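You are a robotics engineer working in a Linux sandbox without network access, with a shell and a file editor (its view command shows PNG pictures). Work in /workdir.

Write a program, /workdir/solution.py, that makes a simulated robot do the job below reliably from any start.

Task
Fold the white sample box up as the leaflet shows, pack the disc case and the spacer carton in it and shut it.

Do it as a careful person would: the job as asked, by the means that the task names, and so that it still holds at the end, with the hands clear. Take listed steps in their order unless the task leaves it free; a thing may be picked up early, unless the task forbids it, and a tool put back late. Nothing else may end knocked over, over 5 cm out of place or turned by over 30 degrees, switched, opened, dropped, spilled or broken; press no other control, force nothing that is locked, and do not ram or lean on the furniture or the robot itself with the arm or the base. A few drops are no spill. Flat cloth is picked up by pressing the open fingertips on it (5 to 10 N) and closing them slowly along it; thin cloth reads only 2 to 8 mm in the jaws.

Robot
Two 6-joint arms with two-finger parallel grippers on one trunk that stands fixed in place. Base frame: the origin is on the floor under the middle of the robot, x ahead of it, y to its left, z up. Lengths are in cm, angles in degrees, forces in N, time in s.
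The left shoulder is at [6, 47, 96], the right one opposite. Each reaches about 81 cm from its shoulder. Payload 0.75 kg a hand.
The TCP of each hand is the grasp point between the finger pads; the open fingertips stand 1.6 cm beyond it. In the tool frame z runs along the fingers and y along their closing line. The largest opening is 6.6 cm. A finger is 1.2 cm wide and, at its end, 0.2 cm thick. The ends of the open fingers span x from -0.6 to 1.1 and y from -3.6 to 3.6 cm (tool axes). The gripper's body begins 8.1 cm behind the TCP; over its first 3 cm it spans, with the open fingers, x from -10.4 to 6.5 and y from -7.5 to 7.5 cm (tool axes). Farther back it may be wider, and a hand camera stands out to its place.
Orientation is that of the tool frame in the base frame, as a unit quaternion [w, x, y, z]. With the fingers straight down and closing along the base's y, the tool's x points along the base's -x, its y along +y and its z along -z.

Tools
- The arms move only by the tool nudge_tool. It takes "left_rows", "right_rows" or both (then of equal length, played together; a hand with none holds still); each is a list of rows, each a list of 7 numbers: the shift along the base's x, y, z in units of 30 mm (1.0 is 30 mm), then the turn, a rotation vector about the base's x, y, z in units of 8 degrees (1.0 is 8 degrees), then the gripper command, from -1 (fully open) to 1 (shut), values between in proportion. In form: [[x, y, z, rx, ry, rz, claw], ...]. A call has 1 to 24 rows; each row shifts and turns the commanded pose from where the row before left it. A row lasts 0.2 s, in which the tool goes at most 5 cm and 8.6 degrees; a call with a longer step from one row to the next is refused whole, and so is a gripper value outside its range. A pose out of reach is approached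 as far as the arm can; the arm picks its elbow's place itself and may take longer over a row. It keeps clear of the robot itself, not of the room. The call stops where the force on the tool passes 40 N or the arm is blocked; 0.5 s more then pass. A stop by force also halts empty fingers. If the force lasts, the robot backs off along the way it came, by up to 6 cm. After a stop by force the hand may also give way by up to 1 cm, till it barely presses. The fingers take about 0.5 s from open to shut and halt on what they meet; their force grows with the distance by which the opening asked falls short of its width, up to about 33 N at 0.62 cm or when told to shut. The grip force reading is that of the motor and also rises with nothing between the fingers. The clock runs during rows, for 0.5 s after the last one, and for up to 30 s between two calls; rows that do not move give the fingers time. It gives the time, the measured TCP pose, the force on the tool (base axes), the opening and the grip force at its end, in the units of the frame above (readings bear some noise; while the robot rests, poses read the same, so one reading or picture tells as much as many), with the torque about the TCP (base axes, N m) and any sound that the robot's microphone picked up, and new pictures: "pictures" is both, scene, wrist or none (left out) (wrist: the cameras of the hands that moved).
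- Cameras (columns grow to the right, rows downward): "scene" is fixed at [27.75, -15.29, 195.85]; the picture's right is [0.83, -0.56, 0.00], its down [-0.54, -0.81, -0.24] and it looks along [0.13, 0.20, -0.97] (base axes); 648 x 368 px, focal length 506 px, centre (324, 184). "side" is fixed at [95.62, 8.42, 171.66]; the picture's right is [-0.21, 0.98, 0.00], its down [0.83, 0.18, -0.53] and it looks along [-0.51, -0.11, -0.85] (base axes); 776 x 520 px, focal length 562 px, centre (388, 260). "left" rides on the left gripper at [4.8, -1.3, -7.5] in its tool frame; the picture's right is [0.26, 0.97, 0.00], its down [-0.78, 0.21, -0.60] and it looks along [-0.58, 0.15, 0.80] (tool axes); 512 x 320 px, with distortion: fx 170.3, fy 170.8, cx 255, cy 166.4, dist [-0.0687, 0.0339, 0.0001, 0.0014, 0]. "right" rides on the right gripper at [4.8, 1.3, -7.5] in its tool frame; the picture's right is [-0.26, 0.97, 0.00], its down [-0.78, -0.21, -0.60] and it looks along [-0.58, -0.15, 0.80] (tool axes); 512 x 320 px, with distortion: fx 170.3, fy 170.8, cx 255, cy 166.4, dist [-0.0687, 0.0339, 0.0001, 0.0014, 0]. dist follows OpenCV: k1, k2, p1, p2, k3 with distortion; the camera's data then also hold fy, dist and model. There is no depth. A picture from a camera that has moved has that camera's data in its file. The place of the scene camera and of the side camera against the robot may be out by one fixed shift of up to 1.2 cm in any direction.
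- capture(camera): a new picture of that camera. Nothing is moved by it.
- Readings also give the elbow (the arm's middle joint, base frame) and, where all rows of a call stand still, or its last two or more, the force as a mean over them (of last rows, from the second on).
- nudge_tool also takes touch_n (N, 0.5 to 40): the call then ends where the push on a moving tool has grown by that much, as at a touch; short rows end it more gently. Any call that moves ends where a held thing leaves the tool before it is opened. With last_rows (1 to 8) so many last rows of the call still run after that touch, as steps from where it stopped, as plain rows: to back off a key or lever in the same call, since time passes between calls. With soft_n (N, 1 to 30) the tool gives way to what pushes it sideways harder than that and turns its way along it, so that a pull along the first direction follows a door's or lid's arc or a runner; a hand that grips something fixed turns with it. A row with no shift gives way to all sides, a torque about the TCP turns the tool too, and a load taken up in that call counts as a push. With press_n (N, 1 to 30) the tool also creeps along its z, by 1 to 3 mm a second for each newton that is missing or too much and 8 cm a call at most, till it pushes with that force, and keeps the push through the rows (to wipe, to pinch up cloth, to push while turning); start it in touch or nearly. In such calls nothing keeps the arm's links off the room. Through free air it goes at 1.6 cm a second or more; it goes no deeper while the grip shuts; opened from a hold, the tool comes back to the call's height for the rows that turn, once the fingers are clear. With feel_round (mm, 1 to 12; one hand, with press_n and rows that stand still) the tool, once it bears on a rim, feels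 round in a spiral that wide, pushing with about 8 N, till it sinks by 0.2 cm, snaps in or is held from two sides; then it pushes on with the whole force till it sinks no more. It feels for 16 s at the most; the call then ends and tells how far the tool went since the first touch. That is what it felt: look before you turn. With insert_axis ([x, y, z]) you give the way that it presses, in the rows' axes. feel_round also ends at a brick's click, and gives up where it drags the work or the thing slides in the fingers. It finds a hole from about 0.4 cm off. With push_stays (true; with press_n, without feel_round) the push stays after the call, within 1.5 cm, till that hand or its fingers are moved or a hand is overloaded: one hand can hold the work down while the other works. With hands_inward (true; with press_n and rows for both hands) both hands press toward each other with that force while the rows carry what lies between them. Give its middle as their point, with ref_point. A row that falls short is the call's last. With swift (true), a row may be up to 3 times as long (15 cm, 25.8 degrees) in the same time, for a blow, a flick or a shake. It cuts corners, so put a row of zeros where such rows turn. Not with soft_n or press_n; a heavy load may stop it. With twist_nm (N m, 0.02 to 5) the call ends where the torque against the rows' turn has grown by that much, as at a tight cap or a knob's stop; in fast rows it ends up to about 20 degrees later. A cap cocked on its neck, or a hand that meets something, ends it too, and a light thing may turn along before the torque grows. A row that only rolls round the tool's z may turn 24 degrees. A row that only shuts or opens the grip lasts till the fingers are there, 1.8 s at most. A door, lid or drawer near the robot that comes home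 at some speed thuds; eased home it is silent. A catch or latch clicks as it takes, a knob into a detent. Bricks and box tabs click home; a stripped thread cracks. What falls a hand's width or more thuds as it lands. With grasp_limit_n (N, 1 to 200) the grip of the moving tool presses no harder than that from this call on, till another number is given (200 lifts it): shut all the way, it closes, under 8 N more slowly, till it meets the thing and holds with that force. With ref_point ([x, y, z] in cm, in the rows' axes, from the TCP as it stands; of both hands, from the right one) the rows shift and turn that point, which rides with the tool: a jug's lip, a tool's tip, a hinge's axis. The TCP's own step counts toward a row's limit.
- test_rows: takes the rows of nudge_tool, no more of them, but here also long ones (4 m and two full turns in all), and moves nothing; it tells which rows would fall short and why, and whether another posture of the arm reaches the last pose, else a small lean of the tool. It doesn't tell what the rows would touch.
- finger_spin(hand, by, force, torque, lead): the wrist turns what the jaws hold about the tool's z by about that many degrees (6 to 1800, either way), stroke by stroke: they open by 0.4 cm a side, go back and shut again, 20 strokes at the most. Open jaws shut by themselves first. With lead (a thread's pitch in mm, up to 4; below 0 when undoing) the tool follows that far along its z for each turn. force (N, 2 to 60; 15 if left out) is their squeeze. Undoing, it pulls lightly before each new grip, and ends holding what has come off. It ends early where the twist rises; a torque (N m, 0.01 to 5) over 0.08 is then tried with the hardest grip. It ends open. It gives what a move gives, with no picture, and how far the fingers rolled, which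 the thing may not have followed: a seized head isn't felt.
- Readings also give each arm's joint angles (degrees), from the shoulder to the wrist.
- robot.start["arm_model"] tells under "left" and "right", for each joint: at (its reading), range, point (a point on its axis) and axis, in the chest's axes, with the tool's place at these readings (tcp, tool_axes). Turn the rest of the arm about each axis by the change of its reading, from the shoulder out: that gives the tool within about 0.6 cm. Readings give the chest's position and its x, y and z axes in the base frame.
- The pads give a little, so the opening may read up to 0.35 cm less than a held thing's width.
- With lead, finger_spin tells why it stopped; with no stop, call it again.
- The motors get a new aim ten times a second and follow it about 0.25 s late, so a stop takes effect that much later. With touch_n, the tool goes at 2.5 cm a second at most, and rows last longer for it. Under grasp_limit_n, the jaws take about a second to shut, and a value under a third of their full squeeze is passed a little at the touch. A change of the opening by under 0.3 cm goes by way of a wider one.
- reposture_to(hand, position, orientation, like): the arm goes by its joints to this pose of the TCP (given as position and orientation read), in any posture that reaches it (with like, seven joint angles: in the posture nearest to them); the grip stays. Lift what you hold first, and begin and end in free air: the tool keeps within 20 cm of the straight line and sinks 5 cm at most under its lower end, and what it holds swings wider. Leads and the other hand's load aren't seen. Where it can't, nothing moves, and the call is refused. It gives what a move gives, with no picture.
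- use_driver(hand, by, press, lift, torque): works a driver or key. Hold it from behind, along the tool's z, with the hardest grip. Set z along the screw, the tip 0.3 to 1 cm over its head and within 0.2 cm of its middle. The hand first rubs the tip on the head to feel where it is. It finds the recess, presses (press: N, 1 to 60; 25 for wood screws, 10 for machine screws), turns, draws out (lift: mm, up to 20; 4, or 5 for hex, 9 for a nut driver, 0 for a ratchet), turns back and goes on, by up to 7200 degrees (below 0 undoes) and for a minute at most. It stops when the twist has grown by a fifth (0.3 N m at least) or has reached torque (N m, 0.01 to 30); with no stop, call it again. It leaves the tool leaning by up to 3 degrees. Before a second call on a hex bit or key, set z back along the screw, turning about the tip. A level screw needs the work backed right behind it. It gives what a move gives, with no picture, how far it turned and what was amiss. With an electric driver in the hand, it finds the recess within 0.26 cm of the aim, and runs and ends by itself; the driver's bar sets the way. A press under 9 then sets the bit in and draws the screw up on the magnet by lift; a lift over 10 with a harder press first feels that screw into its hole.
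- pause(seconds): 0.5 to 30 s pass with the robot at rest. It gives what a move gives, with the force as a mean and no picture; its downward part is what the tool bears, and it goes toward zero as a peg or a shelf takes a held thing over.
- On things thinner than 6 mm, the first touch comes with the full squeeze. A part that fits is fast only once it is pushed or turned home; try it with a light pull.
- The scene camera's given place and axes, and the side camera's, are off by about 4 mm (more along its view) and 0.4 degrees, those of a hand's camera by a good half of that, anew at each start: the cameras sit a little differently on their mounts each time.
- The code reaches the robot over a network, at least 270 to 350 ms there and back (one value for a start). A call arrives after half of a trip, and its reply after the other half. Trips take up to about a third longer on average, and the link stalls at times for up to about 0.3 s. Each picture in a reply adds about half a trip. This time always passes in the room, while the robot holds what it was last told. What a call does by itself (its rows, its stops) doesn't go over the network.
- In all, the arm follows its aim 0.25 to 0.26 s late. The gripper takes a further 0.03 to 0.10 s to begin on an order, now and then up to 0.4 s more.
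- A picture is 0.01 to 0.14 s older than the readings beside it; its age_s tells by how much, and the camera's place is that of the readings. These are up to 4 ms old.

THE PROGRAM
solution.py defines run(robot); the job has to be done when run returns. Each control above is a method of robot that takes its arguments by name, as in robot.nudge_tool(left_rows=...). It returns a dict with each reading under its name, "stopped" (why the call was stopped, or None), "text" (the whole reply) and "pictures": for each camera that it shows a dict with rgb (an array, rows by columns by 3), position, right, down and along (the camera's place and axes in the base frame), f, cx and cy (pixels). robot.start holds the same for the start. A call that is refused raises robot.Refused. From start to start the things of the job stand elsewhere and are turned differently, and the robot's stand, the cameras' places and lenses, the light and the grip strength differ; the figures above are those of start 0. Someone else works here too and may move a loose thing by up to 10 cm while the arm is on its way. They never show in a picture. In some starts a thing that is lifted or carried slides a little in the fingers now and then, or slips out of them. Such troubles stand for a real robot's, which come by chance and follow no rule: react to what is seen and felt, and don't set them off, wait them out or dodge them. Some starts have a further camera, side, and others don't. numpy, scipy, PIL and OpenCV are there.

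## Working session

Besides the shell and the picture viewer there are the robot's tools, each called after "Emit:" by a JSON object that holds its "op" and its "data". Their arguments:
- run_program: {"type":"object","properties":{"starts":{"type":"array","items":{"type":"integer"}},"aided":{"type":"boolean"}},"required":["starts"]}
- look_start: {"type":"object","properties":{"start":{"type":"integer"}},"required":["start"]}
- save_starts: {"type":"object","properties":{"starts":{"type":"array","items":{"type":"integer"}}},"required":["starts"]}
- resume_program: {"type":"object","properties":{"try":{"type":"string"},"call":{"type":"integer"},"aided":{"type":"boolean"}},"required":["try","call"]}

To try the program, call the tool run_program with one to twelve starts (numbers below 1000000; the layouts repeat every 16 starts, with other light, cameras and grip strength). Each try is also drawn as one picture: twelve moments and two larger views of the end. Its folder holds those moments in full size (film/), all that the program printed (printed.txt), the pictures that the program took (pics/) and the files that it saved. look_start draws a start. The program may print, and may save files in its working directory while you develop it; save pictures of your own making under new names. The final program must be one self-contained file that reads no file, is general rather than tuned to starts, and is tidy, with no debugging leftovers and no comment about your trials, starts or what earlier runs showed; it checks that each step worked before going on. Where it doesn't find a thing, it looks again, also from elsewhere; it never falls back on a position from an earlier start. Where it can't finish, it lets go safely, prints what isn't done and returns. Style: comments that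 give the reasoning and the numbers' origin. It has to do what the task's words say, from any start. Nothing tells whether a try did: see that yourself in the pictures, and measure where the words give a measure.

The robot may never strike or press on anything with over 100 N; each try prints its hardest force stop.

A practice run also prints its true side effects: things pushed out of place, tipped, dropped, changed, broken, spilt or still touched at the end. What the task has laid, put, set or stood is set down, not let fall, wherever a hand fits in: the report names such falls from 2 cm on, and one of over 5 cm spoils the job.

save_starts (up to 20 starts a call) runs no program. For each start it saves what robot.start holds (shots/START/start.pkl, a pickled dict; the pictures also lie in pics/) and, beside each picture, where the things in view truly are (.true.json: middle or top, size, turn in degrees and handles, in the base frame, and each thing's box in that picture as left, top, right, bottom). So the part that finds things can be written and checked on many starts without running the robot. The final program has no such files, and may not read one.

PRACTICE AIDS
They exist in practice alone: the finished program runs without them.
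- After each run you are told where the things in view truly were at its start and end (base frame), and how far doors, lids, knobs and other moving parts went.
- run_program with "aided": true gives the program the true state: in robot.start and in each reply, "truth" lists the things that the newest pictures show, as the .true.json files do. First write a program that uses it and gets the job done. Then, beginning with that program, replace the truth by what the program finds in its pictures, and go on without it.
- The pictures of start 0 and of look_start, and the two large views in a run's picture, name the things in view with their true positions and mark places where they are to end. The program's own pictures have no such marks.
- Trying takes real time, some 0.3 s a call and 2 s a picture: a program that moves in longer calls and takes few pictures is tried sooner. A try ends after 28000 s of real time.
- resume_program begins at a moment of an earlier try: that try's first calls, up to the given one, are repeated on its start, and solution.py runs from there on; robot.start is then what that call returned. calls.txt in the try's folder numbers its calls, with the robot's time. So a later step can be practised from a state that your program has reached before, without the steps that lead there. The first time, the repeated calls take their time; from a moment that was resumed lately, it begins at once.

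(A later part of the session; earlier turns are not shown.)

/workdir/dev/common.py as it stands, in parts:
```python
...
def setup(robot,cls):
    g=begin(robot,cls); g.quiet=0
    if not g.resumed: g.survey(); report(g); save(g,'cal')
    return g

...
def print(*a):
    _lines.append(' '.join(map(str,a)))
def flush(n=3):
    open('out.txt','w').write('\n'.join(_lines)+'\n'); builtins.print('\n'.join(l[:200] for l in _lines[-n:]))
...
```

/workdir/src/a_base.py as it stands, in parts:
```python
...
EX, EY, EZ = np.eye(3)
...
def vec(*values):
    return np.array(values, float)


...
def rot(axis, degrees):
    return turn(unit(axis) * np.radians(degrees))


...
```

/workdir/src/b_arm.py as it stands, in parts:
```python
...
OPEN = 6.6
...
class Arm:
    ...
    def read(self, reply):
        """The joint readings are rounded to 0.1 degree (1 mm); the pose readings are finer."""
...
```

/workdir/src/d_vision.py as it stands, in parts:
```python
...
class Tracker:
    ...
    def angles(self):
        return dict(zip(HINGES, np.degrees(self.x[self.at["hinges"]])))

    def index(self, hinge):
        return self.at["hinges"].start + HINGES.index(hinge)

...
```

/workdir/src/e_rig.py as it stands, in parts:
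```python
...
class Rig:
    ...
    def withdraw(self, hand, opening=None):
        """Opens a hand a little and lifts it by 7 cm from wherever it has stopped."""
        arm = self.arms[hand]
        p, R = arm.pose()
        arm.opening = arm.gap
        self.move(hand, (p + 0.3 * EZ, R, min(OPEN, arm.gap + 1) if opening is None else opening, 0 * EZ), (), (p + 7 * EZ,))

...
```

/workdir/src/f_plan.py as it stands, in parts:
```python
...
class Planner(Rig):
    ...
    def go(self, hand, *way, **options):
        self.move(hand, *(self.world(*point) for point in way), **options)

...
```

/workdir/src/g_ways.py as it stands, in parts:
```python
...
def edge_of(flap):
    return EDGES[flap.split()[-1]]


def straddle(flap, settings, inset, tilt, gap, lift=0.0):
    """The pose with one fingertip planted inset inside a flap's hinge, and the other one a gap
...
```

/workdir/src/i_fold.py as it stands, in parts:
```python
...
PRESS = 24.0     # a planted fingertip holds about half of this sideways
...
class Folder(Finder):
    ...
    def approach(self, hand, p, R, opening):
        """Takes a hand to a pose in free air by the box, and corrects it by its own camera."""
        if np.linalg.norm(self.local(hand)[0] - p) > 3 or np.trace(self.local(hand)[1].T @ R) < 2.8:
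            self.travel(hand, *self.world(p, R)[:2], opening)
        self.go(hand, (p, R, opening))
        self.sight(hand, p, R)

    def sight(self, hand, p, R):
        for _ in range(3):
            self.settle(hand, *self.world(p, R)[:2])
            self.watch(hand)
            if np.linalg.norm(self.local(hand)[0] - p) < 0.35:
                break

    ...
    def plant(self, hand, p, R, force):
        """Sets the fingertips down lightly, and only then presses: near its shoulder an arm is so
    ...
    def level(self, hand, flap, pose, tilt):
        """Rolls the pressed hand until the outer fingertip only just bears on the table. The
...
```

```bash
cd /workdir; cat src/g_ways.py
```

```text
# ---------------------------------------------------------------- the hands' poses at the box

SIDES = ("left side", "right side")
EARS = tuple(f"{side} {end} ear" for end in ("back", "front") for side in ("left", "right"))
LID_FLAPS = ("tuck", "left wing", "right wing")
HOVER = 7.0
LID_UP = 82     # how far the back wall and the lid are raised before packing
LID_LOW = 26    # the angle to which the lid's weight then draws them back
HELD = 85       # a side is held at this angle while its ear is folded: past 92 the ear scrapes the blank
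# For each kind of flap: its depth, where along its hinge it has that depth, and how far inside
# the hinge the planted fingertip stands (for the inner wall: on the narrow top of the wall).
EDGES = {"side": (5.11, np.arange(-7, 7.1, 1.75), 1.05), "inner": (4.94, (0,), 0.4),
         "wing": (4.32, np.arange(20.5, 28.6, 2), 1.2), "tuck": (4.31, np.arange(-6, 6.1, 2), 1.2)}


def edge_of(flap):
    return EDGES[flap.split()[-1]]


def straddle(flap, settings, inset, tilt, gap, lift=0.0):
    """The pose with one fingertip planted inset inside a flap's hinge, and the other one a gap
    away toward the flap, raised by the angle tilt."""
    along, lean, flip = settings
    _, hinge, out, _ = PANELS[flap]
    axis = cross(out, EZ)
    planted = hinge * (1 - np.abs(axis)) + along * np.abs(axis) - inset * out + (CARD / 2 + lift) * EZ
    R = rot(axis, tilt) @ rot(out, lean) @ frame(-EZ, flip * out)
    corner = 0.48 * R[:, 0] * -np.sign(R[2, 0]) if lean else 0      # a leaning tip stands on its corner
    return planted + flip * R[:, 1] * gap / 2 - corner, R, gap


def straddle_role(flap, angles):
    _, spots, inset = edge_of(flap)
    stations = (inset, 0, OPEN, HOVER), (inset, 0, OPEN), (inset, 20, 6), (inset, 40, 5), (5.5, 0, OPEN), (5.5, 42, 4), (4, 42, 3)
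    return Role([(0.1 * abs(along - np.mean(spots)) + 0.025 * lean ** 2, s, [straddle(flap, s, *at) for at in stations])
                 for along in spots for lean in (0, -8, 8, -15, 15) for flip in (1, -1) for s in [(along, lean, flip)]], angles)


def pinch_pose(settings, angles, lift=0.0):
    """The fingers on both faces of an upright flap, 2.2 cm down from its edge."""
    flap, along, lean, flip = settings
    (depth, _, _), (_, hinge, out, _), (M, t) = edge_of(flap), PANELS[flap], fold(angles)[flap]
    axis = np.abs(cross(out, EZ))
    p = M @ (hinge * (1 - axis) + along * axis + (depth - 2.2) * out) + t
    return p + lift * EZ, M @ rot(EZ, lean) @ frame(-out, flip * EZ)


def pinch_role(flaps, angles, presses=False):
    """Pinches near the box's middle come first; they keep 3 cm off the ends of a flap's edge."""
    ways = []
    for flap in flaps:
        middle = np.mean(edge_of(flap)[1])
        for along in middle + (vec(-2.5, 0, 2.5) if "wing" in flap else vec(-5, -2.5, 0, 2.5, 5)):
            for s in [(flap, along, lean, flip) for lean in (0, -15, 15, -30, 30, -42, 42) for flip in (1, -1)]:
                poses = [(*pinch_pose(s, angles, lift), 3) for lift in (5, 0)]
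                ways.append((abs(s[2]) / 20 + np.linalg.norm(poses[1][0]) / 8, s, poses))
    return Role(ways, angles, presses=presses)


def hold_role(spots, gap, angles):
    """Both fingertips pressed on the blank at one of the spots (x, y, cost)."""
    ways = []
    for x, y, cost in spots:
        for yaw in range(0, 360, 30):
            for lean in (0, -18, 18, -33, 33):
                R = rot(EZ, yaw) @ rot(EY, lean) @ DOWN
                p = vec(x, y, CARD + 0.48 * abs(R[2, 0]))
                fingers = hand_balls(p, R, gap)[:len(FINGERS)]
                if (cdist(fingers, standing(angles)).min(1, initial=9) > FINGERS[:, 3] + 0.5).all():
                    ways.append((cost + abs(lean) / 30, (p, R, gap), [(p + HOVER * EZ, R, gap), (p, R, gap)]))
    return Role(ways, angles, presses=True)


def against(point, normal, R, top):
    """The pose in which the shut fingers, tips near point, just touch a panel through that point
    from the side that its normal points to. The panel ends at the height top."""
    corners = np.array([(x, y, 0) for x in (-0.48, 0.48) for y in (-0.24, 0.24)]) @ R.T
    flanks = np.array([(x, y, -1) for x in (-0.35, 0.22) for y in (-0.39, 0.39)]) @ R.T
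    rims = corners + flanks * ((top - point[2] - corners[:, 2]) / flanks[:, 2]).clip(0)[:, None]
    return point - normal * (np.vstack([corners, rims]) @ normal).min(), R, 0.0


def ear_pose(ear, R, side, angle, lift=0.0):
    """The shut fingers on the outer face of an ear that is folded by angle."""
    M, t = fold({PANELS[ear][0]: side, ear: angle})[ear]
    _, hinge, out, _ = PANELS[ear]
    point, top = (M @ vec(np.sign(hinge[0]) * x, hinge[1] + 3.7 * out[1], 0) + t for x in (12.5, 14.07))
    p, R, gap = against(point, -M[:, 2], R, top[2])
    return p + lift * EZ, R, gap


def ear_role(ear, angles):
    ways = []
    for lean, toward in [(0, 0)] + [(lean, toward) for lean in (15, 28, 38) for toward in range(0, 360, 45)]:
        for yaw in range(0, 360, 60):
            R = rot(rot(EZ, toward) @ EX, lean) @ rot(EZ, yaw) @ DOWN
            stations = (-60, 4), (-60, 0), (0, 0), (45, 0), (90, 0), (150, 0), (70, 4)
            ways.append((lean / 12, R, [ear_pose(ear, R, HELD, *at) for at in stations]))
    return Role(ways, angles)


def front_pose(settings, u, z, tilt, gap):
    """The outer fingertip u in front of the front wall's hinge at the height z, with the hand
    leaning outward by tilt, so that the inner fingertip is the higher one."""
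    along, lean, flip = settings
    R = rot(EX, tilt) @ rot(EY, lean) @ frame(-EZ, flip * EY)
    return vec(along, -9.15 - u, z + 0.48 * abs(R[2, 0])) + flip * R[:, 1] * gap / 2, R, gap


def spoke(radius, angle, side=0.0):
    """A point (u, z) on the front wall's outer face, or side farther out, when it stands at angle."""
    c, s = np.cos(np.radians(angle)), np.sin(np.radians(angle))
    return radius * vec(c, s) + (CARD / 2 + side) * vec(s, -c) + vec(0, CARD / 2)


def front_pinch(settings, angle, lift=0.0):
    """The shut fingers on the standing inner wall, which is a handle on the front wall."""
    tilt = np.radians(0.75 * angle)
    u, z = spoke(5.78, angle, -CARD / 2) + 2.7 * vec(-np.sin(tilt), np.cos(tilt))
    return front_pose(settings, u, z + lift, -np.degrees(tilt), 0)


def front_lift(settings, angle):
    """The outer finger as a ramp under the front wall. Its face stands at 63 degrees, so up to
    that angle it carries the wall's end, and from there on the fingertip does."""
    u, z = spoke(4.2, angle) if angle > 63 else spoke(5.9, angle) - np.interp(angle, (10, 45), (0.6, 1.7)) * vec(0.45, 0.89)
    return front_pose(settings, u, max(z, 0.35), 32, OPEN)


def front_roll(settings, angle):
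    """The outer fingertip on the front wall, and the inner one on the inner wall when that has
    been rolled over by angle (180: home). The two hinges act like one between them. The front
    wall is kept short of upright at first, lest it get between sides that still lean outward."""
    front, lever = np.interp(angle, (130, 165), (84, 90)), np.interp(angle, (110, 150), (3.4, 4.0))
    c, s = np.cos(np.radians(angle)), np.sin(np.radians(angle))
    inner = spoke(5.55, front, -np.interp(angle, (140, 180), (0.35, 0.84))) + lever * vec(-s, c) + CARD / 2 * vec(c, s)
    tilt = np.interp(angle, (75, 85, 110, 130), (32, 27, 14, 0))
    u, z = spoke(inner[1] + (inner[0] - 0.5) * np.tan(np.radians(tilt)), front)
    gap = (u - inner[0]) / np.cos(np.radians(tilt))
    return front_pose(settings, u, inner[1] - gap * np.sin(np.radians(tilt)), tilt, gap)


def front_settings():
    """Only in the middle can the inner finger pass between the ears."""
    return [(abs(lean) / 8, (0, lean, flip)) for lean in (0, -10, 10, -20, 20) for flip in (1, -1)]


def raise_role(angles):
    return Role([(cost, s, [front_pinch(s, 0, 5), front_pinch(s, 0), front_pinch(s, 20), front_pinch(s, 42)])
                 for cost, s in front_settings()], angles)


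def front_role(angles):
    return Role([(cost, s, [front_pose(s, 7, HOVER, 32, OPEN), front_pose(s, 7, 0.4, 32, OPEN), front_lift(s, 45), front_lift(s, 90),
                            front_roll(s, 120), front_roll(s, 180), front_pose(s, 1, HOVER, 0, 3)]) for cost, s in front_settings()], angles)


def latch_role(angles):
    """The shut fingers on the top of the rolled wall, with their flat ends across it."""
    ways = []
    for x in (-7, -5.5, 5.5, 7):
        for lean in (0, 15, 28, 40):
            for across in (0, -15, 15, -28):
                for flip in (1, -1):
                    R = rot(EX, across) @ rot(EY, lean * np.sign(x)) @ frame(-EZ, flip * EX)
                    p = vec(x, -8.7, 5.39 + 0.24 * abs(R[2, 1]) + 0.3 * abs(R[2, 0]))
                    ways.append((lean / 25 + abs(across) / 15, (p, R), [(p + 4 * EZ, R, 0), (p, R, 0)]))
    return Role(ways, angles, np.s_[-2:-1, :], presses=True)


def lid_angles(total):
    """Lifted by its far end, the lid bends mostly at the foot of the back wall."""
    return {"back": 0.85 * total, "lid": 0.15 * total}


def lid_pinch(settings, total, lift=0.0):
    """The fingers on a wing of the lid when that has risen by total. The hand follows only part
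    of the turn; the wing swivels between the pads."""
    wing, first, last, flip = settings
    M, t = fold({**lid_angles(total), wing: 90})[wing]
    R = rot(EX, first + (last - first) * total / LID_UP) @ frame(-EZ, flip * EX)
    return M @ vec(10.9 * PANELS[wing][2][0], 24.5, CARD / 2) + t + lift * M[:, 0] * PANELS[wing][2][0], R


def lift_role(angles):
    return Role([(abs(first) / 30 + abs(last - 25) / 20, s, [(*lid_pinch(s, *at), 3) for at in ((0, 5), (0, 0), (40, 0), (45, 4), (LID_UP, 0))])
                 for wing in LID_FLAPS[1:] for first in (0, -15, 15) for last in (15, 25, 35) for flip in (1, -1)
                 for s in [(wing, first, last, flip)]], angles)


def lid_push(settings, total, back=0.0):
    """The shut fingers behind the lid when that has turned by total, or so far back from there.

    While the lid overhangs, their flank pushes its end. Then their tips slide down to 6 cm from
    its hinge, which brings the back wall upright before the wings enter, and out again."""
    x, R = settings
    M, t = fold({"back": min(total, 90), "lid": max(total - 90, 0)})["lid"]
    if total < 88:
        end = M @ vec(x, 31.6, 0) + t
        p = against(end - 3 * EZ, EY, R, end[2])[0] + back * EY
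    else:
        along = np.interp(total, (90, 104, 114, 128, 143), (14, 9, 6.2, 6.2, 9.5))
        p = M @ vec(x, 14.27 + along, -back - np.abs(M[:, 2] @ R) @ (0.48, 0.24, 0)) + t
    return p, R, 0.0


def shut_role(angles):
    ways = []
    for x in (0, -4):
        for lean in (22, 32):
            for side in (0, -15):
                for yaw in (0, 90, 180, 270):
                    s = x, rot(EX, -lean) @ rot(EY, side) @ rot(EZ, -yaw) @ DOWN
                    ways.append((abs(x) / 8 + abs(side) / 15, s, [lid_push(s, *at) for at in ((LID_LOW, 2), (60, 0), (90, 0), (130, 0), (150, 0), (175, 0))]))
    return Role(ways, angles)


def steady_role(angles):
    """The shut fingers on top of the front wall, with the gripper outside the lid's sweep."""
    ways = []
    for x in (0, -4, 4):
        for lean in (15, 25, 35):
            for side in (0, -15):
                for yaw in (90, 270):
                    R = rot(EX, lean) @ rot(EY, side) @ rot(EZ, yaw) @ DOWN
                    p = vec(x, -8.9, 5.39 + np.abs(R[2, :2]) @ (0.48, 0.24)) + 0.3 * np.sign(R[1, 0]) * R[:, 0] * [1, 1, 0]
                    if (np.hypot(*(hand_balls(p, R, 0)[IS_BODY, 1:] - (9.15, 5.27)).T) > RADII[IS_BODY] + 18.3).all():
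                        ways.append((abs(x) / 8 + abs(side) / 15 + lean / 40, (p, R, 0.0), [(p + HOVER * EZ, R, 0), (p, R, 0)]))
    return Role(ways, angles, presses=True)


def grasp_pose(settings, lift=0.0):
    """The fingers across a block that lies along x, so far off its middle toward the hand. The hand
    leans about the closing line and rolls only a little, since both pads have to reach down the
    block's sides."""
    (lean, off, roll), spin = settings
    R = rot(EZ, spin) @ rot(EX, roll) @ DOWN @ rot(EY, lean)
    return rot(EZ, spin) @ vec(off * np.sign(lean), 0, 0.75 + np.abs(R[2, :2]) @ (0.48, 1.2) + lift), R


def grasp_role(grips, angles, spot=np.zeros(3), lift=4.0, hands=HANDS):
    return Role([(abs(grip[0]) / 15 + grip[1] / 2 + abs(grip[2]) / 6, s,
                  [(spot + p, R, OPEN) for p, R in (grasp_pose(s, lift), grasp_pose(s))])
                 for grip in grips for spin in (0, 180) for s in [(grip, spin)]], angles, hands=hands)


def rake_role(size, out):
    """The shut fingers pressed behind the face of a block that looks toward out, and drawn back by
    4.5 cm. If they reach only its top, the block follows about half of that."""
    ways = []
    for lean, toward in [(0, 0)] + [(lean, toward) for lean in (25, 38, 46) for toward in range(0, 360, 15)]:
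        for yaw in (90, 270):
            R = rot(EZ, toward) @ rot(EX, lean) @ rot(EZ, yaw) @ DOWN
            edge = (out / 2 + EZ) * size
            for cost, p in ((0, against(edge - 0.5 * EZ, out, R, size[2])[0]), (5, edge - 0.9 * out + 0.48 * abs(R[2, 0]) * EZ)):
                ways.append((cost + lean / 20, (p, R, out), [(p + shift, R, 0.0) for shift in (3 * EZ, 0, -4.5 * out)]))
    return Role(ways, {})


def make_roles():
    """For each step, in the leaflet's order, what it asks of one hand or of two."""
    angles, roles = dict.fromkeys(SIDES, 90), {}
    for side in SIDES:
        roles[side] = [straddle_role(side, {**angles, side: 0})]
    for ear in EARS:
        roles[ear] = [ear_role(ear, angles), pinch_role([PANELS[ear][0]], angles, True)]
        angles[ear] = 85
    roles["inner"] = [straddle_role("inner", angles)]
    on_floor = hold_role([(x, y, abs(y - 3.5)) for x in (-2, 0, 2) for y in (2.5, 4, 5.5)], 2.0, angles)
    roles["raise"] = [raise_role(angles), on_floor]
    roles["front"] = [front_role(angles), on_floor, latch_role(angles)]
    angles.update(front=90, top=90, inner=90)
    for flap in LID_FLAPS:
        roles[flap] = [straddle_role(flap, angles)]
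        angles[flap] = 95
    roles["back"] = [lift_role(angles), hold_role([(x, y, abs(y + 2) / 3) for x in (-3, 0, 3) for y in (-4, -2, 0)], 2.0, angles)]
    roles["lid"] = [shut_role(angles), steady_role(angles)]
    return roles
```

```bash
cd /workdir; cat dev/devlib.py | head -120; cat dev/common.py; cat dev/build.sh; cat src/e_rig.py
```

```text
# ================================================================ development only
import pickle, base64, zlib, time
np.set_printoptions(precision=2,suppress=True,linewidth=220)
TN={'front wall':'front','wall top':'top','inner wall':'inner','back wall':'back','lid flap':'tuck','left lid wing':'left wing','right lid wing':'right wing'}
def short(n):
    n=n.replace('white sample box','box').replace('box ',''); return TN.get(n,n)
class Spy:
    """Wraps the robot: keeps truth, counts calls, logs."""
    def __init__(s,robot):
        s.robot=robot; s.start=robot.start; s.Refused=robot.Refused; s.T={}; s.n=0; s.L=[]; s.rig=None; s.note(robot.start)
    def note(s,r):
        for t in r.get('truth') or []: s.T[short(t['name'])]=t
    def __getattr__(s,name):
        f=getattr(s.robot,name)
        def g(**kw):
            r=f(**kw); s.n+=1; s.note(r)
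            if name!='capture':
                extra=[x for x in r['text'].split('\n') if not x.startswith(('left_','right_','chest','t:','stops so far','right joints','left joints'))]
                if extra: print('   #%d'%s.n,' | '.join(extra)[:260])
                if s.rig: s.L.append(dict(n=s.n,name=name,r={k:v for k,v in r.items() if k not in('pictures','text','truth')},hands=[h for h in HANDS if h+'_rows' in kw or kw.get('hand')==h],
                    arms={h:dict(aim=a.aim,goal=a.goal,heading=a.heading,load=a.load,error=a.error) for h,a in s.rig.arms.items()}))
            return r
        return g
    def dump(s): pickle.dump((s.start.get('arm_model'),s.L),open('log.pkl','wb'))
    def angles(s): return {k:t['now'] for k,t in s.T.items() if 'now' in t}
def fmt(d,lim=0.7): return ' '.join('%s=%.0f'%(''.join(w[0] for w in k.split()).upper() if ' ' in k else k,v) for k,v in d.items() if abs(v)>lim)
def W(g,*p):
    B,c=g.tracker.box(); return c+B@vec(*p)
def inbox(g,p):
    B,c=g.tracker.box(); return (p-c)@B
def rep(g,h,tag=''):
    a=g.arms[h]; B,c=g.tracker.box(); p,R=a.pose(); T=g.robot.T.get('box')
    print('#%d'%g.robot.n,tag,h[0],'tip',inbox(g,p),'miss',(p-a.target()[0])@B,'F',(a.force@B).round(1),'gap',a.gap,g.reply[h+'_grip_force'],fmt(g.robot.angles()),T and (T['centre'][:2],T['yaw'],T['tilt']))
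def truth_angles(g,sd=1.):
    for k,v in g.robot.angles().items():
        if k in HINGES: g.tracker.expect(k,v,sd if abs(v)>.5 else .2)
def truth_box(g):
    T=g.robot.T['box']; g.tracker.x[:4]=[*T['centre'][:2],74,np.radians(T['yaw'])]
def draw(g,view,name):
    im=view.rgb[...,::-1].astype('u1'); im=cv2.resize(im,None,fx=2,fy=2,interpolation=cv2.INTER_CUBIC); uv,found,_=g.tracker.last
    for u,f in zip(uv,found): cv2.circle(im,(int(u[0]*2+1),int(u[1]*2+1)),1,(0,200,0) if f else (0,0,255),-1)
    cv2.imwrite(name+'.jpg',im)
def begin(robot,cls=None):
    spy=Spy(robot); cls=cls or Rig
    if 'STATE' in globals() and robot.start['t']>0:
        d,spy.n,T=dec(pickle.loads(zlib.decompress(base64.b64decode(STATE))),{}); g=cls.__new__(cls); g.__dict__.update(d); g.robot=spy; spy.T={**T,**spy.T}; g.resumed=True; g.carried=None; g.__dict__.setdefault('set',{}); g.__dict__.setdefault('clicks',0); g.roles=make_roles(); [(a.__dict__.setdefault('knows','aim' if a.__dict__.get('sure',True) else 'nothing'),a.__dict__.setdefault('held',np.zeros((0,3)))) for a in g.arms.values()]
    else: g=cls(spy); g.resumed=False
    spy.rig=g; return g
def save(g,name,quiet=False):
    r=g.robot; d={k:v for k,v in g.__dict__.items() if k not in('robot','roles','carried')}; d['reply']={k:v for k,v in d['reply'].items() if k not in('pictures','truth')}
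    open('state_%s.pkl'%name,'wb').write(dumps((d,r.n,r.T))); quiet or print('STATE',name,'call',r.n)
def enc(o,memo):
    if type(o).__name__ in('Arm','Tracker','Item','Solid') :
        if id(o) not in memo: memo[id(o)]=m={'__cls__':type(o).__name__}; m.update({k:enc(v,memo) for k,v in o.__dict__.items()})
        return memo[id(o)]
    if isinstance(o,dict): return {k:enc(v,memo) for k,v in o.items()}
    if isinstance(o,(list,tuple)): return type(o)(enc(v,memo) for v in o)
    return o
def dec(o,memo):
    if isinstance(o,dict) and '__cls__' in o:
        if id(o) not in memo:
            c=globals()[o['__cls__']]; memo[id(o)]=m=c.__new__(c); m.__dict__.update({k:dec(v,memo) for k,v in o.items() if k!='__cls__'})
        return memo[id(o)]
    if isinstance(o,dict): return {k:dec(v,memo) for k,v in o.items()}
    if isinstance(o,(list,tuple)): return type(o)(dec(v,memo) for v in o)
    return o
def dumps(o): return pickle.dumps(enc(o,{}))
_look=Rig.look
def look(g,camera,*a,**k):
    arm=g.arms.get(camera); p0=arm and inbox(g,arm.pose()[0]); T=g.tracker
    v=_look(g,camera,*a,**k); draw(g,v,'v%03d%s'%(g.robot.n,camera[0]))
    if g.__dict__.get('quiet'): pass
    elif arm: print('   look#%d'%g.robot.n,camera[0],'%.2f %d'%g.fit,'moved',inbox(g,arm.pose()[0])-p0)
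    else: print('   look#%d'%g.robot.n,camera,'%.2f %d'%g.fit,T.x[:3],np.degrees(T.x[3]).round(1))
    return v
Rig.look=look
def note(g,tag,h,v):
    a=g.arms[h]; B,c=g.tracker.box()
    if tag.startswith(('located','in hand','set','gripped')): print('   #%d'%g.robot.n,tag,'%.1f'%v,'gap %.2f'%a.gap,*[(it.name[:4],it.c-g.robot.T[it.name]['centre'],round((it.yaw()-g.robot.T[it.name]['yaw']+90)%180-90),g.robot.T[it.name]['tilt']) for it in g.items if it.name in g.robot.T and np.linalg.norm(it.c-a.pose()[0])<12]); return
    if 'box' not in g.robot.T: print('   #%d %s %.1f'%(g.robot.n,tag,v),'gap %.2f'%a.gap); return
    print('   #%d %s %.1f'%(g.robot.n,tag,v),'gap %.2f g%.0f'%(a.gap,g.reply[h+'_grip_force']),'F',(a.force@B).round(0),'miss',(a.pose()[0]-a.target()[0])@B,fmt(g.robot.angles()),'box',*g.robot.T['box']['centre'][:2],g.robot.T['box']['tilt'])
Folder.note=note
USE_TRUTH=False
_measure=Folder.measure
def measure(g,hand,guesses,*a,**k):
    _measure(g,hand,guesses,*a,**k); A=g.tracker.angles(); T=g.robot.angles(); b=g.robot.T.get('box')
    print('#%d measured'%g.robot.n,*['%s guess %.0f seen %.1f+-%.1f true %.1f;'%(n,v[0],A[n],np.degrees(g.tracker.P[g.tracker.index(n),g.tracker.index(n)]**.5),T.get(n,-99)) for n,v in guesses.items()],'fit %.2f %d'%g.fit,b and 'box off %s %.1f'%(g.tracker.x[:2]-b['centre'][:2],np.degrees(g.tracker.x[3])-b['yaw']))
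    if USE_TRUTH:
        for n in HINGES:
            if n in T and abs(T[n]-A[n])>3: g.tracker.expect(n,T[n],1.5)
    save(g,str(g.robot.n),True)
Folder.measure=measure
_choose=Folder.choose
def choose(g,*roles,**k):
    r=_choose(g,*roles,**k); print('#%d chose'%g.robot.n,*[(h,s if isinstance(s,tuple) and np.isscalar(s[1]) else (s[0],-s[1][:,2].round(2),s[1][:,1].round(2)) if isinstance(s,tuple) else (-s[:,2].round(2),s[:,1].round(2))) for h,s in r]); return r
Folder.choose=choose
def report(g):
    T=g.robot.T
    if 'box' not in T: return
    print('box',g.tracker.x[:2]-T['box']['centre'][:2],'%.2f'%g.tracker.x[2],'%.1f'%wrap(np.degrees(g.tracker.x[3])-T['box']['yaw']),'leaflet %.1f'%g.leaflet_score,*([g.leaflet[0][:2]-T['leaflet']['centre'][:2],'%.0f'%wrap(g.leaflet[1]-T['leaflet']['yaw'])] if 'leaflet' in T else []),
      *[(it.c-T[it.name]['centre']) for it in g.items if it.name in T],list(g.solids)[2:],*[np.degrees(a.error) for a in g.arms.values()])
def setup(robot,cls):
    g=begin(robot,cls); g.quiet=0
    if not g.resumed: g.survey(); report(g); save(g,'cal')
    return g

import builtins
_lines=[]
def print(*a):
    _lines.append(' '.join(map(str,a)))
def flush(n=3):
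    open('out.txt','w').write('\n'.join(_lines)+'\n'); builtins.print('\n'.join(l[:200] for l in _lines[-n:]))
_travel=Planner.travel
def travel(g,h,*a,**k):
    t=time.process_time(); _travel(g,h,*a,**k)
    if g.lack>0: print('   #%d travel lack %.1f'%(g.robot.n,g.lack),h,'%.1fs'%(time.process_time()-t))
Planner.travel=travel
#!/bin/bash
# build.sh [statefile]
cd /workdir; cat src/[a-y]_*.py dev/devlib.py dev/common.py dev/e.py > solution.py
if [ -n "$1" ]; then python -c "
import sys,zlib,base64
print('STATE=%r'%base64.b64encode(zlib.compress(open(sys.argv[1],'rb').read())).decode())" $1 >> solution.py; fi
python -c "import ast;ast.parse(open('solution.py').read())"

# ---------------------------------------------------------------- moving

class Rig:
    """Both arms, the cameras and the tracker."""

    def __init__(self, robot):
        self.robot = robot
        self.arms = {hand: Arm(hand, robot.start) for hand in HANDS}
        self.tracker = Tracker(self.arms)
        self.reply = robot.start
        self.clicks = 0

    def call(self, control, **arguments):
        self.reply = reply = getattr(self.robot, control)(**arguments)
        self.clicks += sum(line.count("click") for line in reply["text"].splitlines() if line.startswith("heard"))
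        for hand, arm in self.arms.items():
            arm.read(reply)
            self.tracker.age(hand)

    def resend(self, hand):
        """Gives a hand its aim anew. Rows are relative, and a stop puts the aims of both hands
        back to where the hands then are, which is known only to about a centimetre."""
        arm = self.arms[hand]
        p, R = arm.aim[:2]
        x, y, z, w = Rotation.from_matrix(R).as_quat().tolist()
        try:
            self.call("reposture_to", hand=hand, position=(p - R @ TIP).tolist(), orientation=[w, x, y, z],
                      like=np.insert(np.degrees(arm.q), 2, 0).tolist())
            arm.knows = "aim" if not self.reply["stopped"] else "nothing"
        except self.robot.Refused:      # too near the other arm; rows can still lead away from there
            if arm.knows == "nothing":
                arm.aim, arm.knows = arm.fk(arm.q)[:2], "roughly"

    def aims(self, hand, way, step=2.0):
        """Aims along waypoints (place, axes, opening, load); None keeps a value as it is."""
        arm, aims = self.arms[hand], []
        for point in way:
            now = (*arm.target(), arm.opening, arm.load)
            p, R, opening, load = (b if a is None else a for a, b in zip([*point] + [None] * 4, now))
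            spin = rotvec(R @ now[1].T)
            n = int(max(np.linalg.norm(p - now[0]) / step, np.degrees(np.linalg.norm(spin)) / min(7, 3.5 * step))) + 1
            for s in np.arange(1, n + 1) / n:
                q, _, spare = arm.ik(now[0] + s * (p - now[0]), turn(s * spin) @ now[1])
                q = arm.goal + (q - arm.error - arm.goal + np.pi) % (2 * np.pi) - np.pi
                if spare < 0:
                    raise Stopped("a pose is out of the %s arm's reach" % hand)
                aims.append(arm.lead_to(q, now[2] + s * (opening - now[2]), now[3] + s * (load - now[3])))
        return aims + arm.lead_to_rest()

    def play(self, hand, aims, **options):
        """Sends aims as rows. Fingers that fold a flap touch and leave it as if they had lost a
        held thing; that stop is passed over unless the hand is carrying something."""
        arm = self.arms[hand]
        while aims:
            for each in HANDS:
                if self.arms[each].knows != "aim":
                    self.resend(each)
            legs = [rows_between(*pair) for pair in zip([arm.aim] + aims, aims[:24])]
            ends = np.cumsum([len(leg) for leg in legs])
            n = np.searchsorted(ends, 24, "right")
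            self.call("nudge_tool", **{hand + "_rows": sum(legs[:n], [])}, **options)
            stop = self.reply["stopped"]
            if stop:
                for each in HANDS:
                    self.arms[each].knows = "nothing"
                if len(arm.held) or "left the tool" not in stop:
                    arm.stay()
                    raise Stopped(stop)
                row = re.search(r"row (\d+)", stop)
                n = np.clip(np.searchsorted(ends, int(row[1]) if row else 24) + 1, 1, n)
            if "out of reach" in self.reply["text"]:
                arm.knows = "nothing"
            arm.aim, aims = aims[n - 1], aims[n:]
            if len(arm.held) and not arm.grips():
                arm.stay()
                raise Stopped("the %s hand has lost what it held" % hand)

    def move(self, hand, *way, step=2.0, **options):
        self.play(hand, self.aims(hand, way, step), **options)

    def withdraw(self, hand, opening=None):
        """Opens a hand a little and lifts it by 7 cm from wherever it has stopped."""
        arm = self.arms[hand]
        p, R = arm.pose()
        arm.opening = arm.gap
        self.move(hand, (p + 0.3 * EZ, R, min(OPEN, arm.gap + 1) if opening is None else opening, 0 * EZ), (), (p + 7 * EZ,))

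    def settle(self, hand, p=None, R=None, within=0.13):
        """Brings a hand in free air to rest at its target."""
        arm = self.arms[hand]
        p0, R0 = arm.target()
        p, R = p0 if p is None else p, R0 if R is None else R
        if np.linalg.norm(p - p0) > 0.02 or np.linalg.norm(R - R0) > 0.002:
            self.move(hand, (p, R))
        for _ in range(3):
            if np.linalg.norm(arm.pose()[0] - p) < within:
                break
            arm.learn()
            arm.goal = arm.q.copy()
            self.move(hand, (p, R))

    def picture(self, camera):
        view = View(camera, self.robot.capture(camera=camera)["pictures"][camera])
        self.tracker.aim(view)
        return view

    def look(self, camera):
        view = self.picture(camera)
        if camera in HANDS and self.arms[camera].gap > OPEN - 0.05 and not self.arms[camera].load.any():
            self.tracker.find_fingers(view)
        self.fit = self.tracker.update(view)
        return view
```

```bash
cd /workdir; cat > dev/e.py <<'E'
def trial(g,hand,flap,settings,grip=12,inset=1.05,dt=0,press=PRESS,yaw=0,top=13.5):
    arm=g.arms[hand]; depth=edge_of(flap)[0]; span=inset+depth; wide=min(OPEN,span+.6); tilt=-3; higher=0
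    def pose(tilt, gap=wide, lift=0.0):
        p,R,_=straddle(flap, settings, inset, tilt, gap, lift + higher); pl=straddle(flap, settings, inset, 0, 0, lift + higher)[0]
        return pl+rot(EZ,yaw)@(p-pl), rot(EZ,yaw)@R
    g.approach(hand,*pose(tilt,wide,1.5),wide); g.sight(hand,*pose(tilt,wide,.8))
    higher=g.plant(hand,*pose(tilt),press); tilt=g.level(hand,flap,pose,tilt)+dt
    if dt: g.go(hand,pose(tilt),())
    g.go(hand,(None,None,span-1.5),pose(tilt,(span+wide)/2),pose(tilt,span),(),(),(),grasp_limit_n=5)
    gap=min(span,arm.gap+.1); out=[]; g0=arm.gap
    def line(t): out.append('%.1f(%.2f g%.0f)'%(g.robot.angles()[flap],arm.gap,g.reply[hand+'_grip_force']))
    line(tilt); g.go(hand,pose(tilt+1,gap),pose(tilt+2.5,gap)); line(0)
    g.go(hand,(),(),grasp_limit_n=grip)
    for ts in ((4,6,8),(9,10),(11,),(12,),(13,),(14,),(15,),(16,)):
        g.go(hand,*(pose(t,gap*(1-.05*(t/33)**2)) for t in tilt+vec(*ts))); line(0)
        if g.reply[hand+'_grip_force']<3 or g.robot.angles()[flap]>top: break
    print('TRIAL',settings,'grip',grip,'inset',inset,'dt',dt,'press',press,'yaw',yaw,'tilt0 %.1f'%tilt,*out)
    g.go(hand,pose(2,arm.gap),step=.5); arm.opening=arm.gap
    g.go(hand,(None,None,None,-9*EZ),(*pose(2,OPEN),OPEN),(None,None,None,0*EZ),pose(2,OPEN,1.5),step=.4)
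def run(robot):
    g=setup(robot,Job); g.quiet=1
    try:
        S=lambda lean,flip=-1,along=-1.75:(along,lean,flip)
        for kw in [dict(),dict(yaw=5),dict(yaw=-5),dict(settings=S(8),yaw=5),dict(settings=S(8),yaw=-5),dict(settings=S(-8),yaw=5),dict(settings=S(-8),yaw=-5),dict(settings=S(-8)),dict(settings=S(-15)),dict(settings=S(15)),dict(inset=.5),dict(dt=.5),dict(settings=S(0,-1,3.5))]:
            kw.setdefault('settings',S(0))
            try: trial(g,'left','left side',**kw)
            except Stopped as e: print('stopped',e); g.withdraw('left')
    finally: flush(1)
E
dev/build.sh runs/062_start134/state_353.pkl
```

```text
(no output)
```

Emit:
{"op": "resume_program", "data": {"try": "runs/062_start134", "call": 353, "aided": true}}

```text
start 134: the program ran to its end; ended at 1252 s after 254 calls; force stops 0; side effects: none; picture: runs/064_start134/film.png
truly, at the start (base frame, cm): white sample box middle [32.9, 11.7, 74.1], turned 30.0 degrees; disc case middle [50.7, -14.5, 75.1], turned 130.0 degrees; white sample box inside top [32.9, 11.9, 74.3], turned 30.0 degrees; spacer carton middle [61.1, -4.0, 75.1], turned 173.0 degrees; white sample box back wall middle [27.1, 21.9, 74.1], turned to -0.0 degrees (shut 90.0, open 0.0); white sample box left front ear middle [28.7, -4.3, 74.1], turned to -0.0 degrees (shut 90.0, open 0.0); white sample box right side middle [43.1, 17.6, 74.1], turned to 0.0 degrees (shut 90.0, open 0.0); white sample box left side middle [22.8, 5.9, 74.1], turned to 0.0 degrees (shut 90.0, open 0.0); white sample box right back ear middle [37.2, 27.7, 74.1], turned to 0.0 degrees (shut 90.0, open 0.0); white sample box left back ear middle [17.0, 16.0, 74.1], turned to 0.0 degrees (shut 90.0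, open 0.0); white sample box inner wall middle [41.7, -3.4, 74.1], turned to -0.0 degrees (shut 90.0, open 0.0); white sample box front wall middle [38.8, 1.6, 74.1], turned to -0.0 degrees (shut 90.0, open 0.0); white sample box wall top middle [40.3, -0.9, 74.1], turned to -0.0 degrees (shut 90.0, open 0.0); white sample box lid middle [21.5, 31.6, 74.1], turned to 0.0 degrees (shut 90.0, open 0.0); white sample box right front ear middle [49.0, 7.4, 74.1], turned to -0.0 degrees (shut 90.0, open 0.0); leaflet middle [57.9, 29.7, 87.3], turned -45.0 degrees
truly, at the end (base frame, cm): white sample box middle [38.1, 12.6, 74.1], turned 46.0 degrees; disc case middle [62.7, -31.3, 75.1], turned -178.0 degrees; white sample box inside top [38.0, 12.7, 74.3], turned 46.0 degrees; spacer carton middle [67.1, -18.9, 75.1], turned -179.0 degrees; white sample box left side middle [29.9, 4.2, 74.2], turned to 0.2 degrees (shut 90.0, open 0.0); white sample box left back ear middle [21.6, 12.4, 74.2], turned to 0.3 degrees (shut 90.0, open 0.0); white sample box left front ear middle [38.3, -4.0, 74.2], turned to 0.3 degrees (shut 90.0, open 0.0); white sample box back wall middle [29.8, 20.8, 74.2], turned to 0.0 degrees (shut 90.0, open 0.0); white sample box front wall middle [46.5, 4.4, 74.2], turned to 0.1 degrees (shut 90.0, open 0.0); white sample box left lid wing middle [14.0, 21.2, 74.2], turned to 0.1 degrees (shut 90.0, open 0.0); white sample box right side middle [44.6, 19.1, 76.7], turned to 89.1 degrees (shut 90.0, open 0.0); white sample box wall top middle [48.6, 2.3, 74.2], turned to -0.0 degrees (shut 90.0, open 0.0); white sample box lid middle [21.8, 28.6, 74.2], turned to -0.0 degrees (shut 90.0, open 0.0); white sample box inner wall middle [50.6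, 0.3, 74.2], turned to -0.0 degrees (shut 90.0, open 0.0); white sample box right back ear middle [38.1, 28.2, 76.7], turned to -42.6 degrees (shut 90.0, open 0.0); white sample box right front ear middle [53.8, 12.8, 76.7], turned to -42.3 degrees (shut 90.0, open 0.0)
truly, parts that move: white sample box back wall turns from 90 (shut) to 0 (open) degrees: -0 at the start, -0 to 0.1 on the way, 0 at the end; white sample box left front ear turns from 90 (shut) to 0 (open) degrees: -0 at the start, -0 to 0.5 on the way, 0.3 at the end; white sample box right side turns from 90 (shut) to 0 (open) degrees: 0 at the start, 0 to 89.2 on the way, 89.1 at the end; white sample box left side turns from 90 (shut) to 0 (open) degrees: 0 at the start, 0 to 13.8 on the way, 0.2 at the end; white sample box right back ear turns from 90 (shut) to 0 (open) degrees: 0 at the start, -42.9 to 0 on the way, -42.6 at the end; white sample box left back ear turns from 90 (shut) to 0 (open) degrees: 0 at the start, 0 to 0.3 on the way, 0.3 at the end; white sample box inner wall turns from 90 (shut) to 0 (open) degrees: -0 at the start, -0 to -0 on the way, -0 at the end; white sample box front wall turns from 90 (shut) to 0 (open) degrees: -0 at the start, -0 to 0.4 on the way, 0.1 at the end
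TRIAL (3.5, 0, -1) grip 12 inset 1.05 dt 0 press 24.0 yaw 0 tilt0 -2.5 0.7(6.01 g6) 3.4(6.00 g6) 9.2(5.96 g11) 11.1(5.95 g11) 12.3(5.94 g10) 13.0(5.93 g11) 13.8(5.92 g12)
```

```bash
cd /workdir; grep -E "TRIAL|stopped" runs/064*/out.txt | cut -c1-250
```

```text
TRIAL (-1.75, 0, -1) grip 12 inset 1.05 dt 0 press 24.0 yaw 0 tilt0 -3.2 0.2(6.06 g4) 2.8(6.05 g3) 8.6(6.00 g11) 10.3(5.99 g11) 11.5(5.98 g12) 12.4(5.98 g11) 0.1(4.92 g1)
TRIAL (-1.75, 0, -1) grip 12 inset 1.05 dt 0 press 24.0 yaw 5 tilt0 -3.5 0.1(6.17 g5) 2.5(6.14 g4) 1.0(4.70 g0)
TRIAL (-1.75, 0, -1) grip 12 inset 1.05 dt 0 press 24.0 yaw -5 tilt0 -3.2 1.0(6.19 g5) 3.5(6.19 g5) 9.7(6.13 g10) 11.5(6.12 g11) 12.6(6.11 g12) 13.8(6.10 g11)
TRIAL (-1.75, 8, -1) grip 12 inset 1.05 dt 0 press 24.0 yaw 5 tilt0 -3.2 0.5(6.26 g6) 0.5(6.24 g5) 0.1(4.66 g0)
TRIAL (-1.75, 8, -1) grip 12 inset 1.05 dt 0 press 24.0 yaw -5 tilt0 -3.0 0.3(6.22 g4) 2.7(6.20 g4) 8.9(6.16 g11) 11.0(6.14 g11) 0.0(4.62 g0)
TRIAL (-1.75, -8, -1) grip 12 inset 1.05 dt 0 press 24.0 yaw 5 tilt0 -2.5 0.1(6.22 g4) 2.5(6.20 g4) 8.2(6.14 g10) 0.2(4.67 g0)
TRIAL (-1.75, -8, -1) grip 12 inset 1.05 dt 0 press 24.0 yaw -5 tilt0 -2.5 0.2(6.08 g6) 0.2(6.04 g5) 0.0(4.63 g0)
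TRIAL (-1.75, -8, -1) grip 12 inset 1.05 dt 0 press 24.0 yaw 0 tilt0 -2.5 0.2(5.98 g6) 2.7(5.98 g6) 8.4(5.93 g10) 10.4(5.92 g10) 11.2(5.92 g11) 12.2(5.90 g12) 13.0(5.90 g11) 0.0(4.55 g0)
TRIAL (-1.75, -15, -1) grip 12 inset 1.05 dt 0 press 24.0 yaw 0 tilt0 -2.8 0.1(6.49 g5) 0.1(6.00 g7) 0.0(4.66 g0)
TRIAL (-1.75, 15, -1) grip 12 inset 1.05 dt 0 press 24.0 yaw 0 tilt0 -2.8 0.2(6.07 g4) 2.7(6.06 g4) 8.7(6.01 g10) 10.6(6.00 g11) 0.0(5.12 g0)
TRIAL (-1.75, 0, -1) grip 12 inset 0.5 dt 0 press 24.0 yaw 0 tilt0 -3.2 0.3(5.41 g6) 2.6(5.40 g6) 7.8(5.36 g11) 9.7(5.36 g10) 10.6(5.35 g11) 11.4(5.34 g10) 12.1(5.34 g12) 13.1(5.33 g11) 0.1(4.06 g0)
TRIAL (-1.75, 0, -1) grip 12 inset 1.05 dt 0.5 press 24.0 yaw 0 tilt0 -2.2 0.2(6.10 g6) 2.8(6.08 g6) 0.4(5.12 g0)
TRIAL (3.5, 0, -1) grip 12 inset 1.05 dt 0 press 24.0 yaw 0 tilt0 -2.5 0.7(6.01 g6) 3.4(6.00 g6) 9.2(5.96 g11) 11.1(5.95 g11) 12.3(5.94 g10) 13.0(5.93 g11) 13.8(5.92 g12)
```

```bash
cd /workdir; python3 - <<'E'
s=open('dev/e.py').read()
s=s.replace("yaw=0,top=13.5):","yaw=0,top=13.5,seat=0,g1=5,g2=None):")
s=s.replace("(),(),(),grasp_limit_n=5)\n","(),(),(),grasp_limit_n=g1)\n")
s=s.replace("    line(tilt); g.go(hand,pose(tilt+1,gap)","    line(tilt)\n    if seat: g.go(hand,pose(tilt-seat,gap),()); line(0)\n    if g2: g.go(hand,pose(tilt-seat/2,gap),(),grasp_limit_n=g2); line(0)\n    g.go(hand,pose(tilt+1,gap)")
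s=s.replace("'yaw',yaw,","'seat',seat,g1,g2,")
a=s.index("        for kw in ["); b=s.index("\n",a)
s=s[:a]+"        for kw in [dict(seat=.7),dict(seat=1.4),dict(seat=2.2),dict(seat=1.4,g1=3),dict(seat=1.4,g2=8),dict(seat=1.4,dt=.3),dict(seat=1.4,settings=S(0,1)),dict(seat=1.4,settings=S(8)),dict(seat=1.4,settings=S(15)),dict(settings=S(0,-1,3.5))]:"+s[b:]
open('dev/e.py','w').write(s)
E
dev/build.sh runs/062_start134/state_353.pkl
```

```text
(no output)
```

Emit:
{"op": "resume_program", "data": {"try": "runs/062_start134", "call": 353, "aided": true}}

```text
start 134: the program ran to its end; ended at 1208 s after 230 calls; force stops 0; side effects: none; picture: runs/065_start134/film.png
truly, at the start (base frame, cm): white sample box middle [32.9, 11.7, 74.1], turned 30.0 degrees; disc case middle [50.7, -14.5, 75.1], turned 130.0 degrees; white sample box inside top [32.9, 11.9, 74.3], turned 30.0 degrees; spacer carton middle [61.1, -4.0, 75.1], turned 173.0 degrees; white sample box back wall middle [27.1, 21.9, 74.1], turned to -0.0 degrees (shut 90.0, open 0.0); white sample box left front ear middle [28.7, -4.3, 74.1], turned to -0.0 degrees (shut 90.0, open 0.0); white sample box right side middle [43.1, 17.6, 74.1], turned to 0.0 degrees (shut 90.0, open 0.0); white sample box left side middle [22.8, 5.9, 74.1], turned to 0.0 degrees (shut 90.0, open 0.0); white sample box right back ear middle [37.2, 27.7, 74.1], turned to 0.0 degrees (shut 90.0, open 0.0); white sample box left back ear middle [17.0, 16.0, 74.1], turned to 0.0 degrees (shut 90.0, open 0.0); white sample box inner wall middle [41.7, -3.4, 74.1], turned to -0.0 degrees (shut 90.0, open 0.0); white sample box front wall middle [38.8, 1.6, 74.1], turned to -0.0 degrees (shut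 90.0, open 0.0); white sample box wall top middle [40.3, -0.9, 74.1], turned to -0.0 degrees (shut 90.0, open 0.0); white sample box lid middle [21.5, 31.6, 74.1], turned to 0.0 degrees (shut 90.0, open 0.0); white sample box right front ear middle [49.0, 7.4, 74.1], turned to -0.0 degrees (shut 90.0, open 0.0); leaflet middle [57.9, 29.7, 87.3], turned -45.0 degrees
truly, at the end (base frame, cm): white sample box middle [38.4, 12.6, 74.1], turned 45.0 degrees; disc case middle [62.7, -31.3, 75.1], turned -178.0 degrees; white sample box inside top [38.2, 12.7, 74.3], turned 45.0 degrees; spacer carton middle [67.1, -18.9, 75.1], turned -179.0 degrees; white sample box left side middle [30.1, 4.3, 74.2], turned to 1.1 degrees (shut 90.0, open 0.0); white sample box left back ear middle [21.8, 12.5, 74.2], turned to 0.3 degrees (shut 90.0, open 0.0); white sample box back wall middle [30.0, 20.8, 74.2], turned to 0.1 degrees (shut 90.0, open 0.0); white sample box left front ear middle [38.5, -4.0, 74.2], turned to 0.3 degrees (shut 90.0, open 0.0); white sample box front wall middle [46.7, 4.4, 74.2], turned to 0.0 degrees (shut 90.0, open 0.0); white sample box left lid wing middle [14.3, 21.3, 74.2], turned to 0.1 degrees (shut 90.0, open 0.0); white sample box right side middle [44.8, 19.1, 76.7], turned to 89.1 degrees (shut 90.0, open 0.0); white sample box wall top middle [48.8, 2.3, 74.2], turned to -0.0 degrees (shut 90.0, open 0.0); white sample box lid middle [22.0, 28.7, 74.2], turned to -0.1 degrees (shut 90.0, open 0.0); white sample box inner wall middle [50.8, 0.3, 74.2], turned to -0.0 degrees (shut 90.0, open 0.0); white sample box right back ear middle [38.4, 28.2, 76.7], turned to -42.7 degrees (shut 90.0, open 0.0); white sample box right front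 ear middle [54.0, 12.8, 76.7], turned to -42.3 degrees (shut 90.0, open 0.0)
truly, parts that move: white sample box back wall turns from 90 (shut) to 0 (open) degrees: -0 at the start, -0 to 0.2 on the way, 0.1 at the end; white sample box left front ear turns from 90 (shut) to 0 (open) degrees: -0 at the start, -0 to 0.5 on the way, 0.3 at the end; white sample box right side turns from 90 (shut) to 0 (open) degrees: 0 at the start, 0 to 89.2 on the way, 89.1 at the end; white sample box left side turns from 90 (shut) to 0 (open) degrees: 0 at the start, 0 to 14.5 on the way, 1.1 at the end; white sample box right back ear turns from 90 (shut) to 0 (open) degrees: 0 at the start, -42.9 to 0 on the way, -42.7 at the end; white sample box left back ear turns from 90 (shut) to 0 (open) degrees: 0 at the start, 0 to 0.4 on the way, 0.3 at the end; white sample box inner wall turns from 90 (shut) to 0 (open) degrees: -0 at the start, -0 to -0 on the way, -0 at the end; white sample box front wall turns from 90 (shut) to 0 (open) degrees: -0 at the start, -0 to 0.4 on the way, 0 at the end
TRIAL (3.5, 0, -1) grip 12 inset 1.05 dt 0 press 24.0 seat 0 5 None tilt0 -2.2 1.1(6.01 g5) 3.5(6.00 g5) 9.2(5.96 g11) 11.5(5.95 g11) 12.7(5.93 g12) 13.5(5.93 g11) 14.5(5.92 g11)
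```

```bash
cd /workdir; grep -E "TRIAL|stopped" runs/065*/out.txt | cut -c1-290
```

```text
TRIAL (-1.75, 0, -1) grip 12 inset 1.05 dt 0 press 24.0 seat 0.7 5 None tilt0 -3.2 0.4(6.10 g4) 0.0(6.06 g3) 2.9(6.05 g4) 8.7(6.01 g11) 10.5(6.00 g10) 11.7(5.98 g11) 12.4(5.98 g11) 0.1(4.54 g0)
TRIAL (-1.75, 0, -1) grip 12 inset 1.05 dt 0 press 24.0 seat 1.4 5 None tilt0 -3.2 0.2(6.11 g6) 0.1(5.38 g3) 2.9(5.32 g4) 8.0(5.28 g11) 9.7(5.28 g10) 10.6(5.27 g11) 11.2(5.26 g11) 0.1(4.62 g0)
TRIAL (-1.75, 0, -1) grip 12 inset 1.05 dt 0 press 24.0 seat 2.2 5 None tilt0 -3.2 0.1(6.31 g4) 0.0(4.90 g3) 0.0(4.68 g0) 0.0(4.64 g0)
TRIAL (-1.75, 0, -1) grip 12 inset 1.05 dt 0 press 24.0 seat 1.4 3 None tilt0 -2.8 0.3(6.05 g2) 0.0(5.87 g2) 0.7(5.86 g2) 0.1(4.63 g0)
TRIAL (-1.75, 0, -1) grip 12 inset 1.05 dt 0 press 24.0 seat 1.4 5 8 tilt0 -3.2 0.1(6.42 g5) 0.1(5.30 g4) 0.1(4.86 g4) 2.6(4.86 g4) 0.0(4.61 g0)
TRIAL (-1.75, 0, -1) grip 12 inset 1.05 dt 0.3 press 24.0 seat 1.4 5 None tilt0 -2.7 0.2(6.02 g5) 0.0(5.74 g3) 2.8(5.71 g6) 8.1(5.68 g11) 9.9(5.66 g10) 0.1(4.56 g0)
TRIAL (-1.75, 0, 1) grip 12 inset 1.05 dt 0 press 24.0 seat 1.4 5 None tilt0 -3.2 0.3(5.86 g5) 0.0(5.42 g4) 2.5(5.36 g7) 7.5(5.33 g11) 0.3(4.63 g0)
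TRIAL (-1.75, 8, -1) grip 12 inset 1.05 dt 0 press 24.0 seat 1.4 5 None tilt0 -2.8 0.4(6.05 g6) 0.1(5.54 g4) 2.5(5.40 g4) 7.8(5.35 g10) 9.9(5.34 g10) 10.8(5.33 g11) 11.3(5.33 g11) 0.1(4.96 g0)
TRIAL (-1.75, 15, -1) grip 12 inset 1.05 dt 0 press 24.0 seat 1.4 5 None tilt0 -2.5 0.1(6.10 g6) 0.0(5.41 g5) 2.6(5.24 g4) 0.8(4.57 g0)
TRIAL (3.5, 0, -1) grip 12 inset 1.05 dt 0 press 24.0 seat 0 5 None tilt0 -2.2 1.1(6.01 g5) 3.5(6.00 g5) 9.2(5.96 g11) 11.5(5.95 g11) 12.7(5.93 g12) 13.5(5.93 g11) 14.5(5.92 g11)
```

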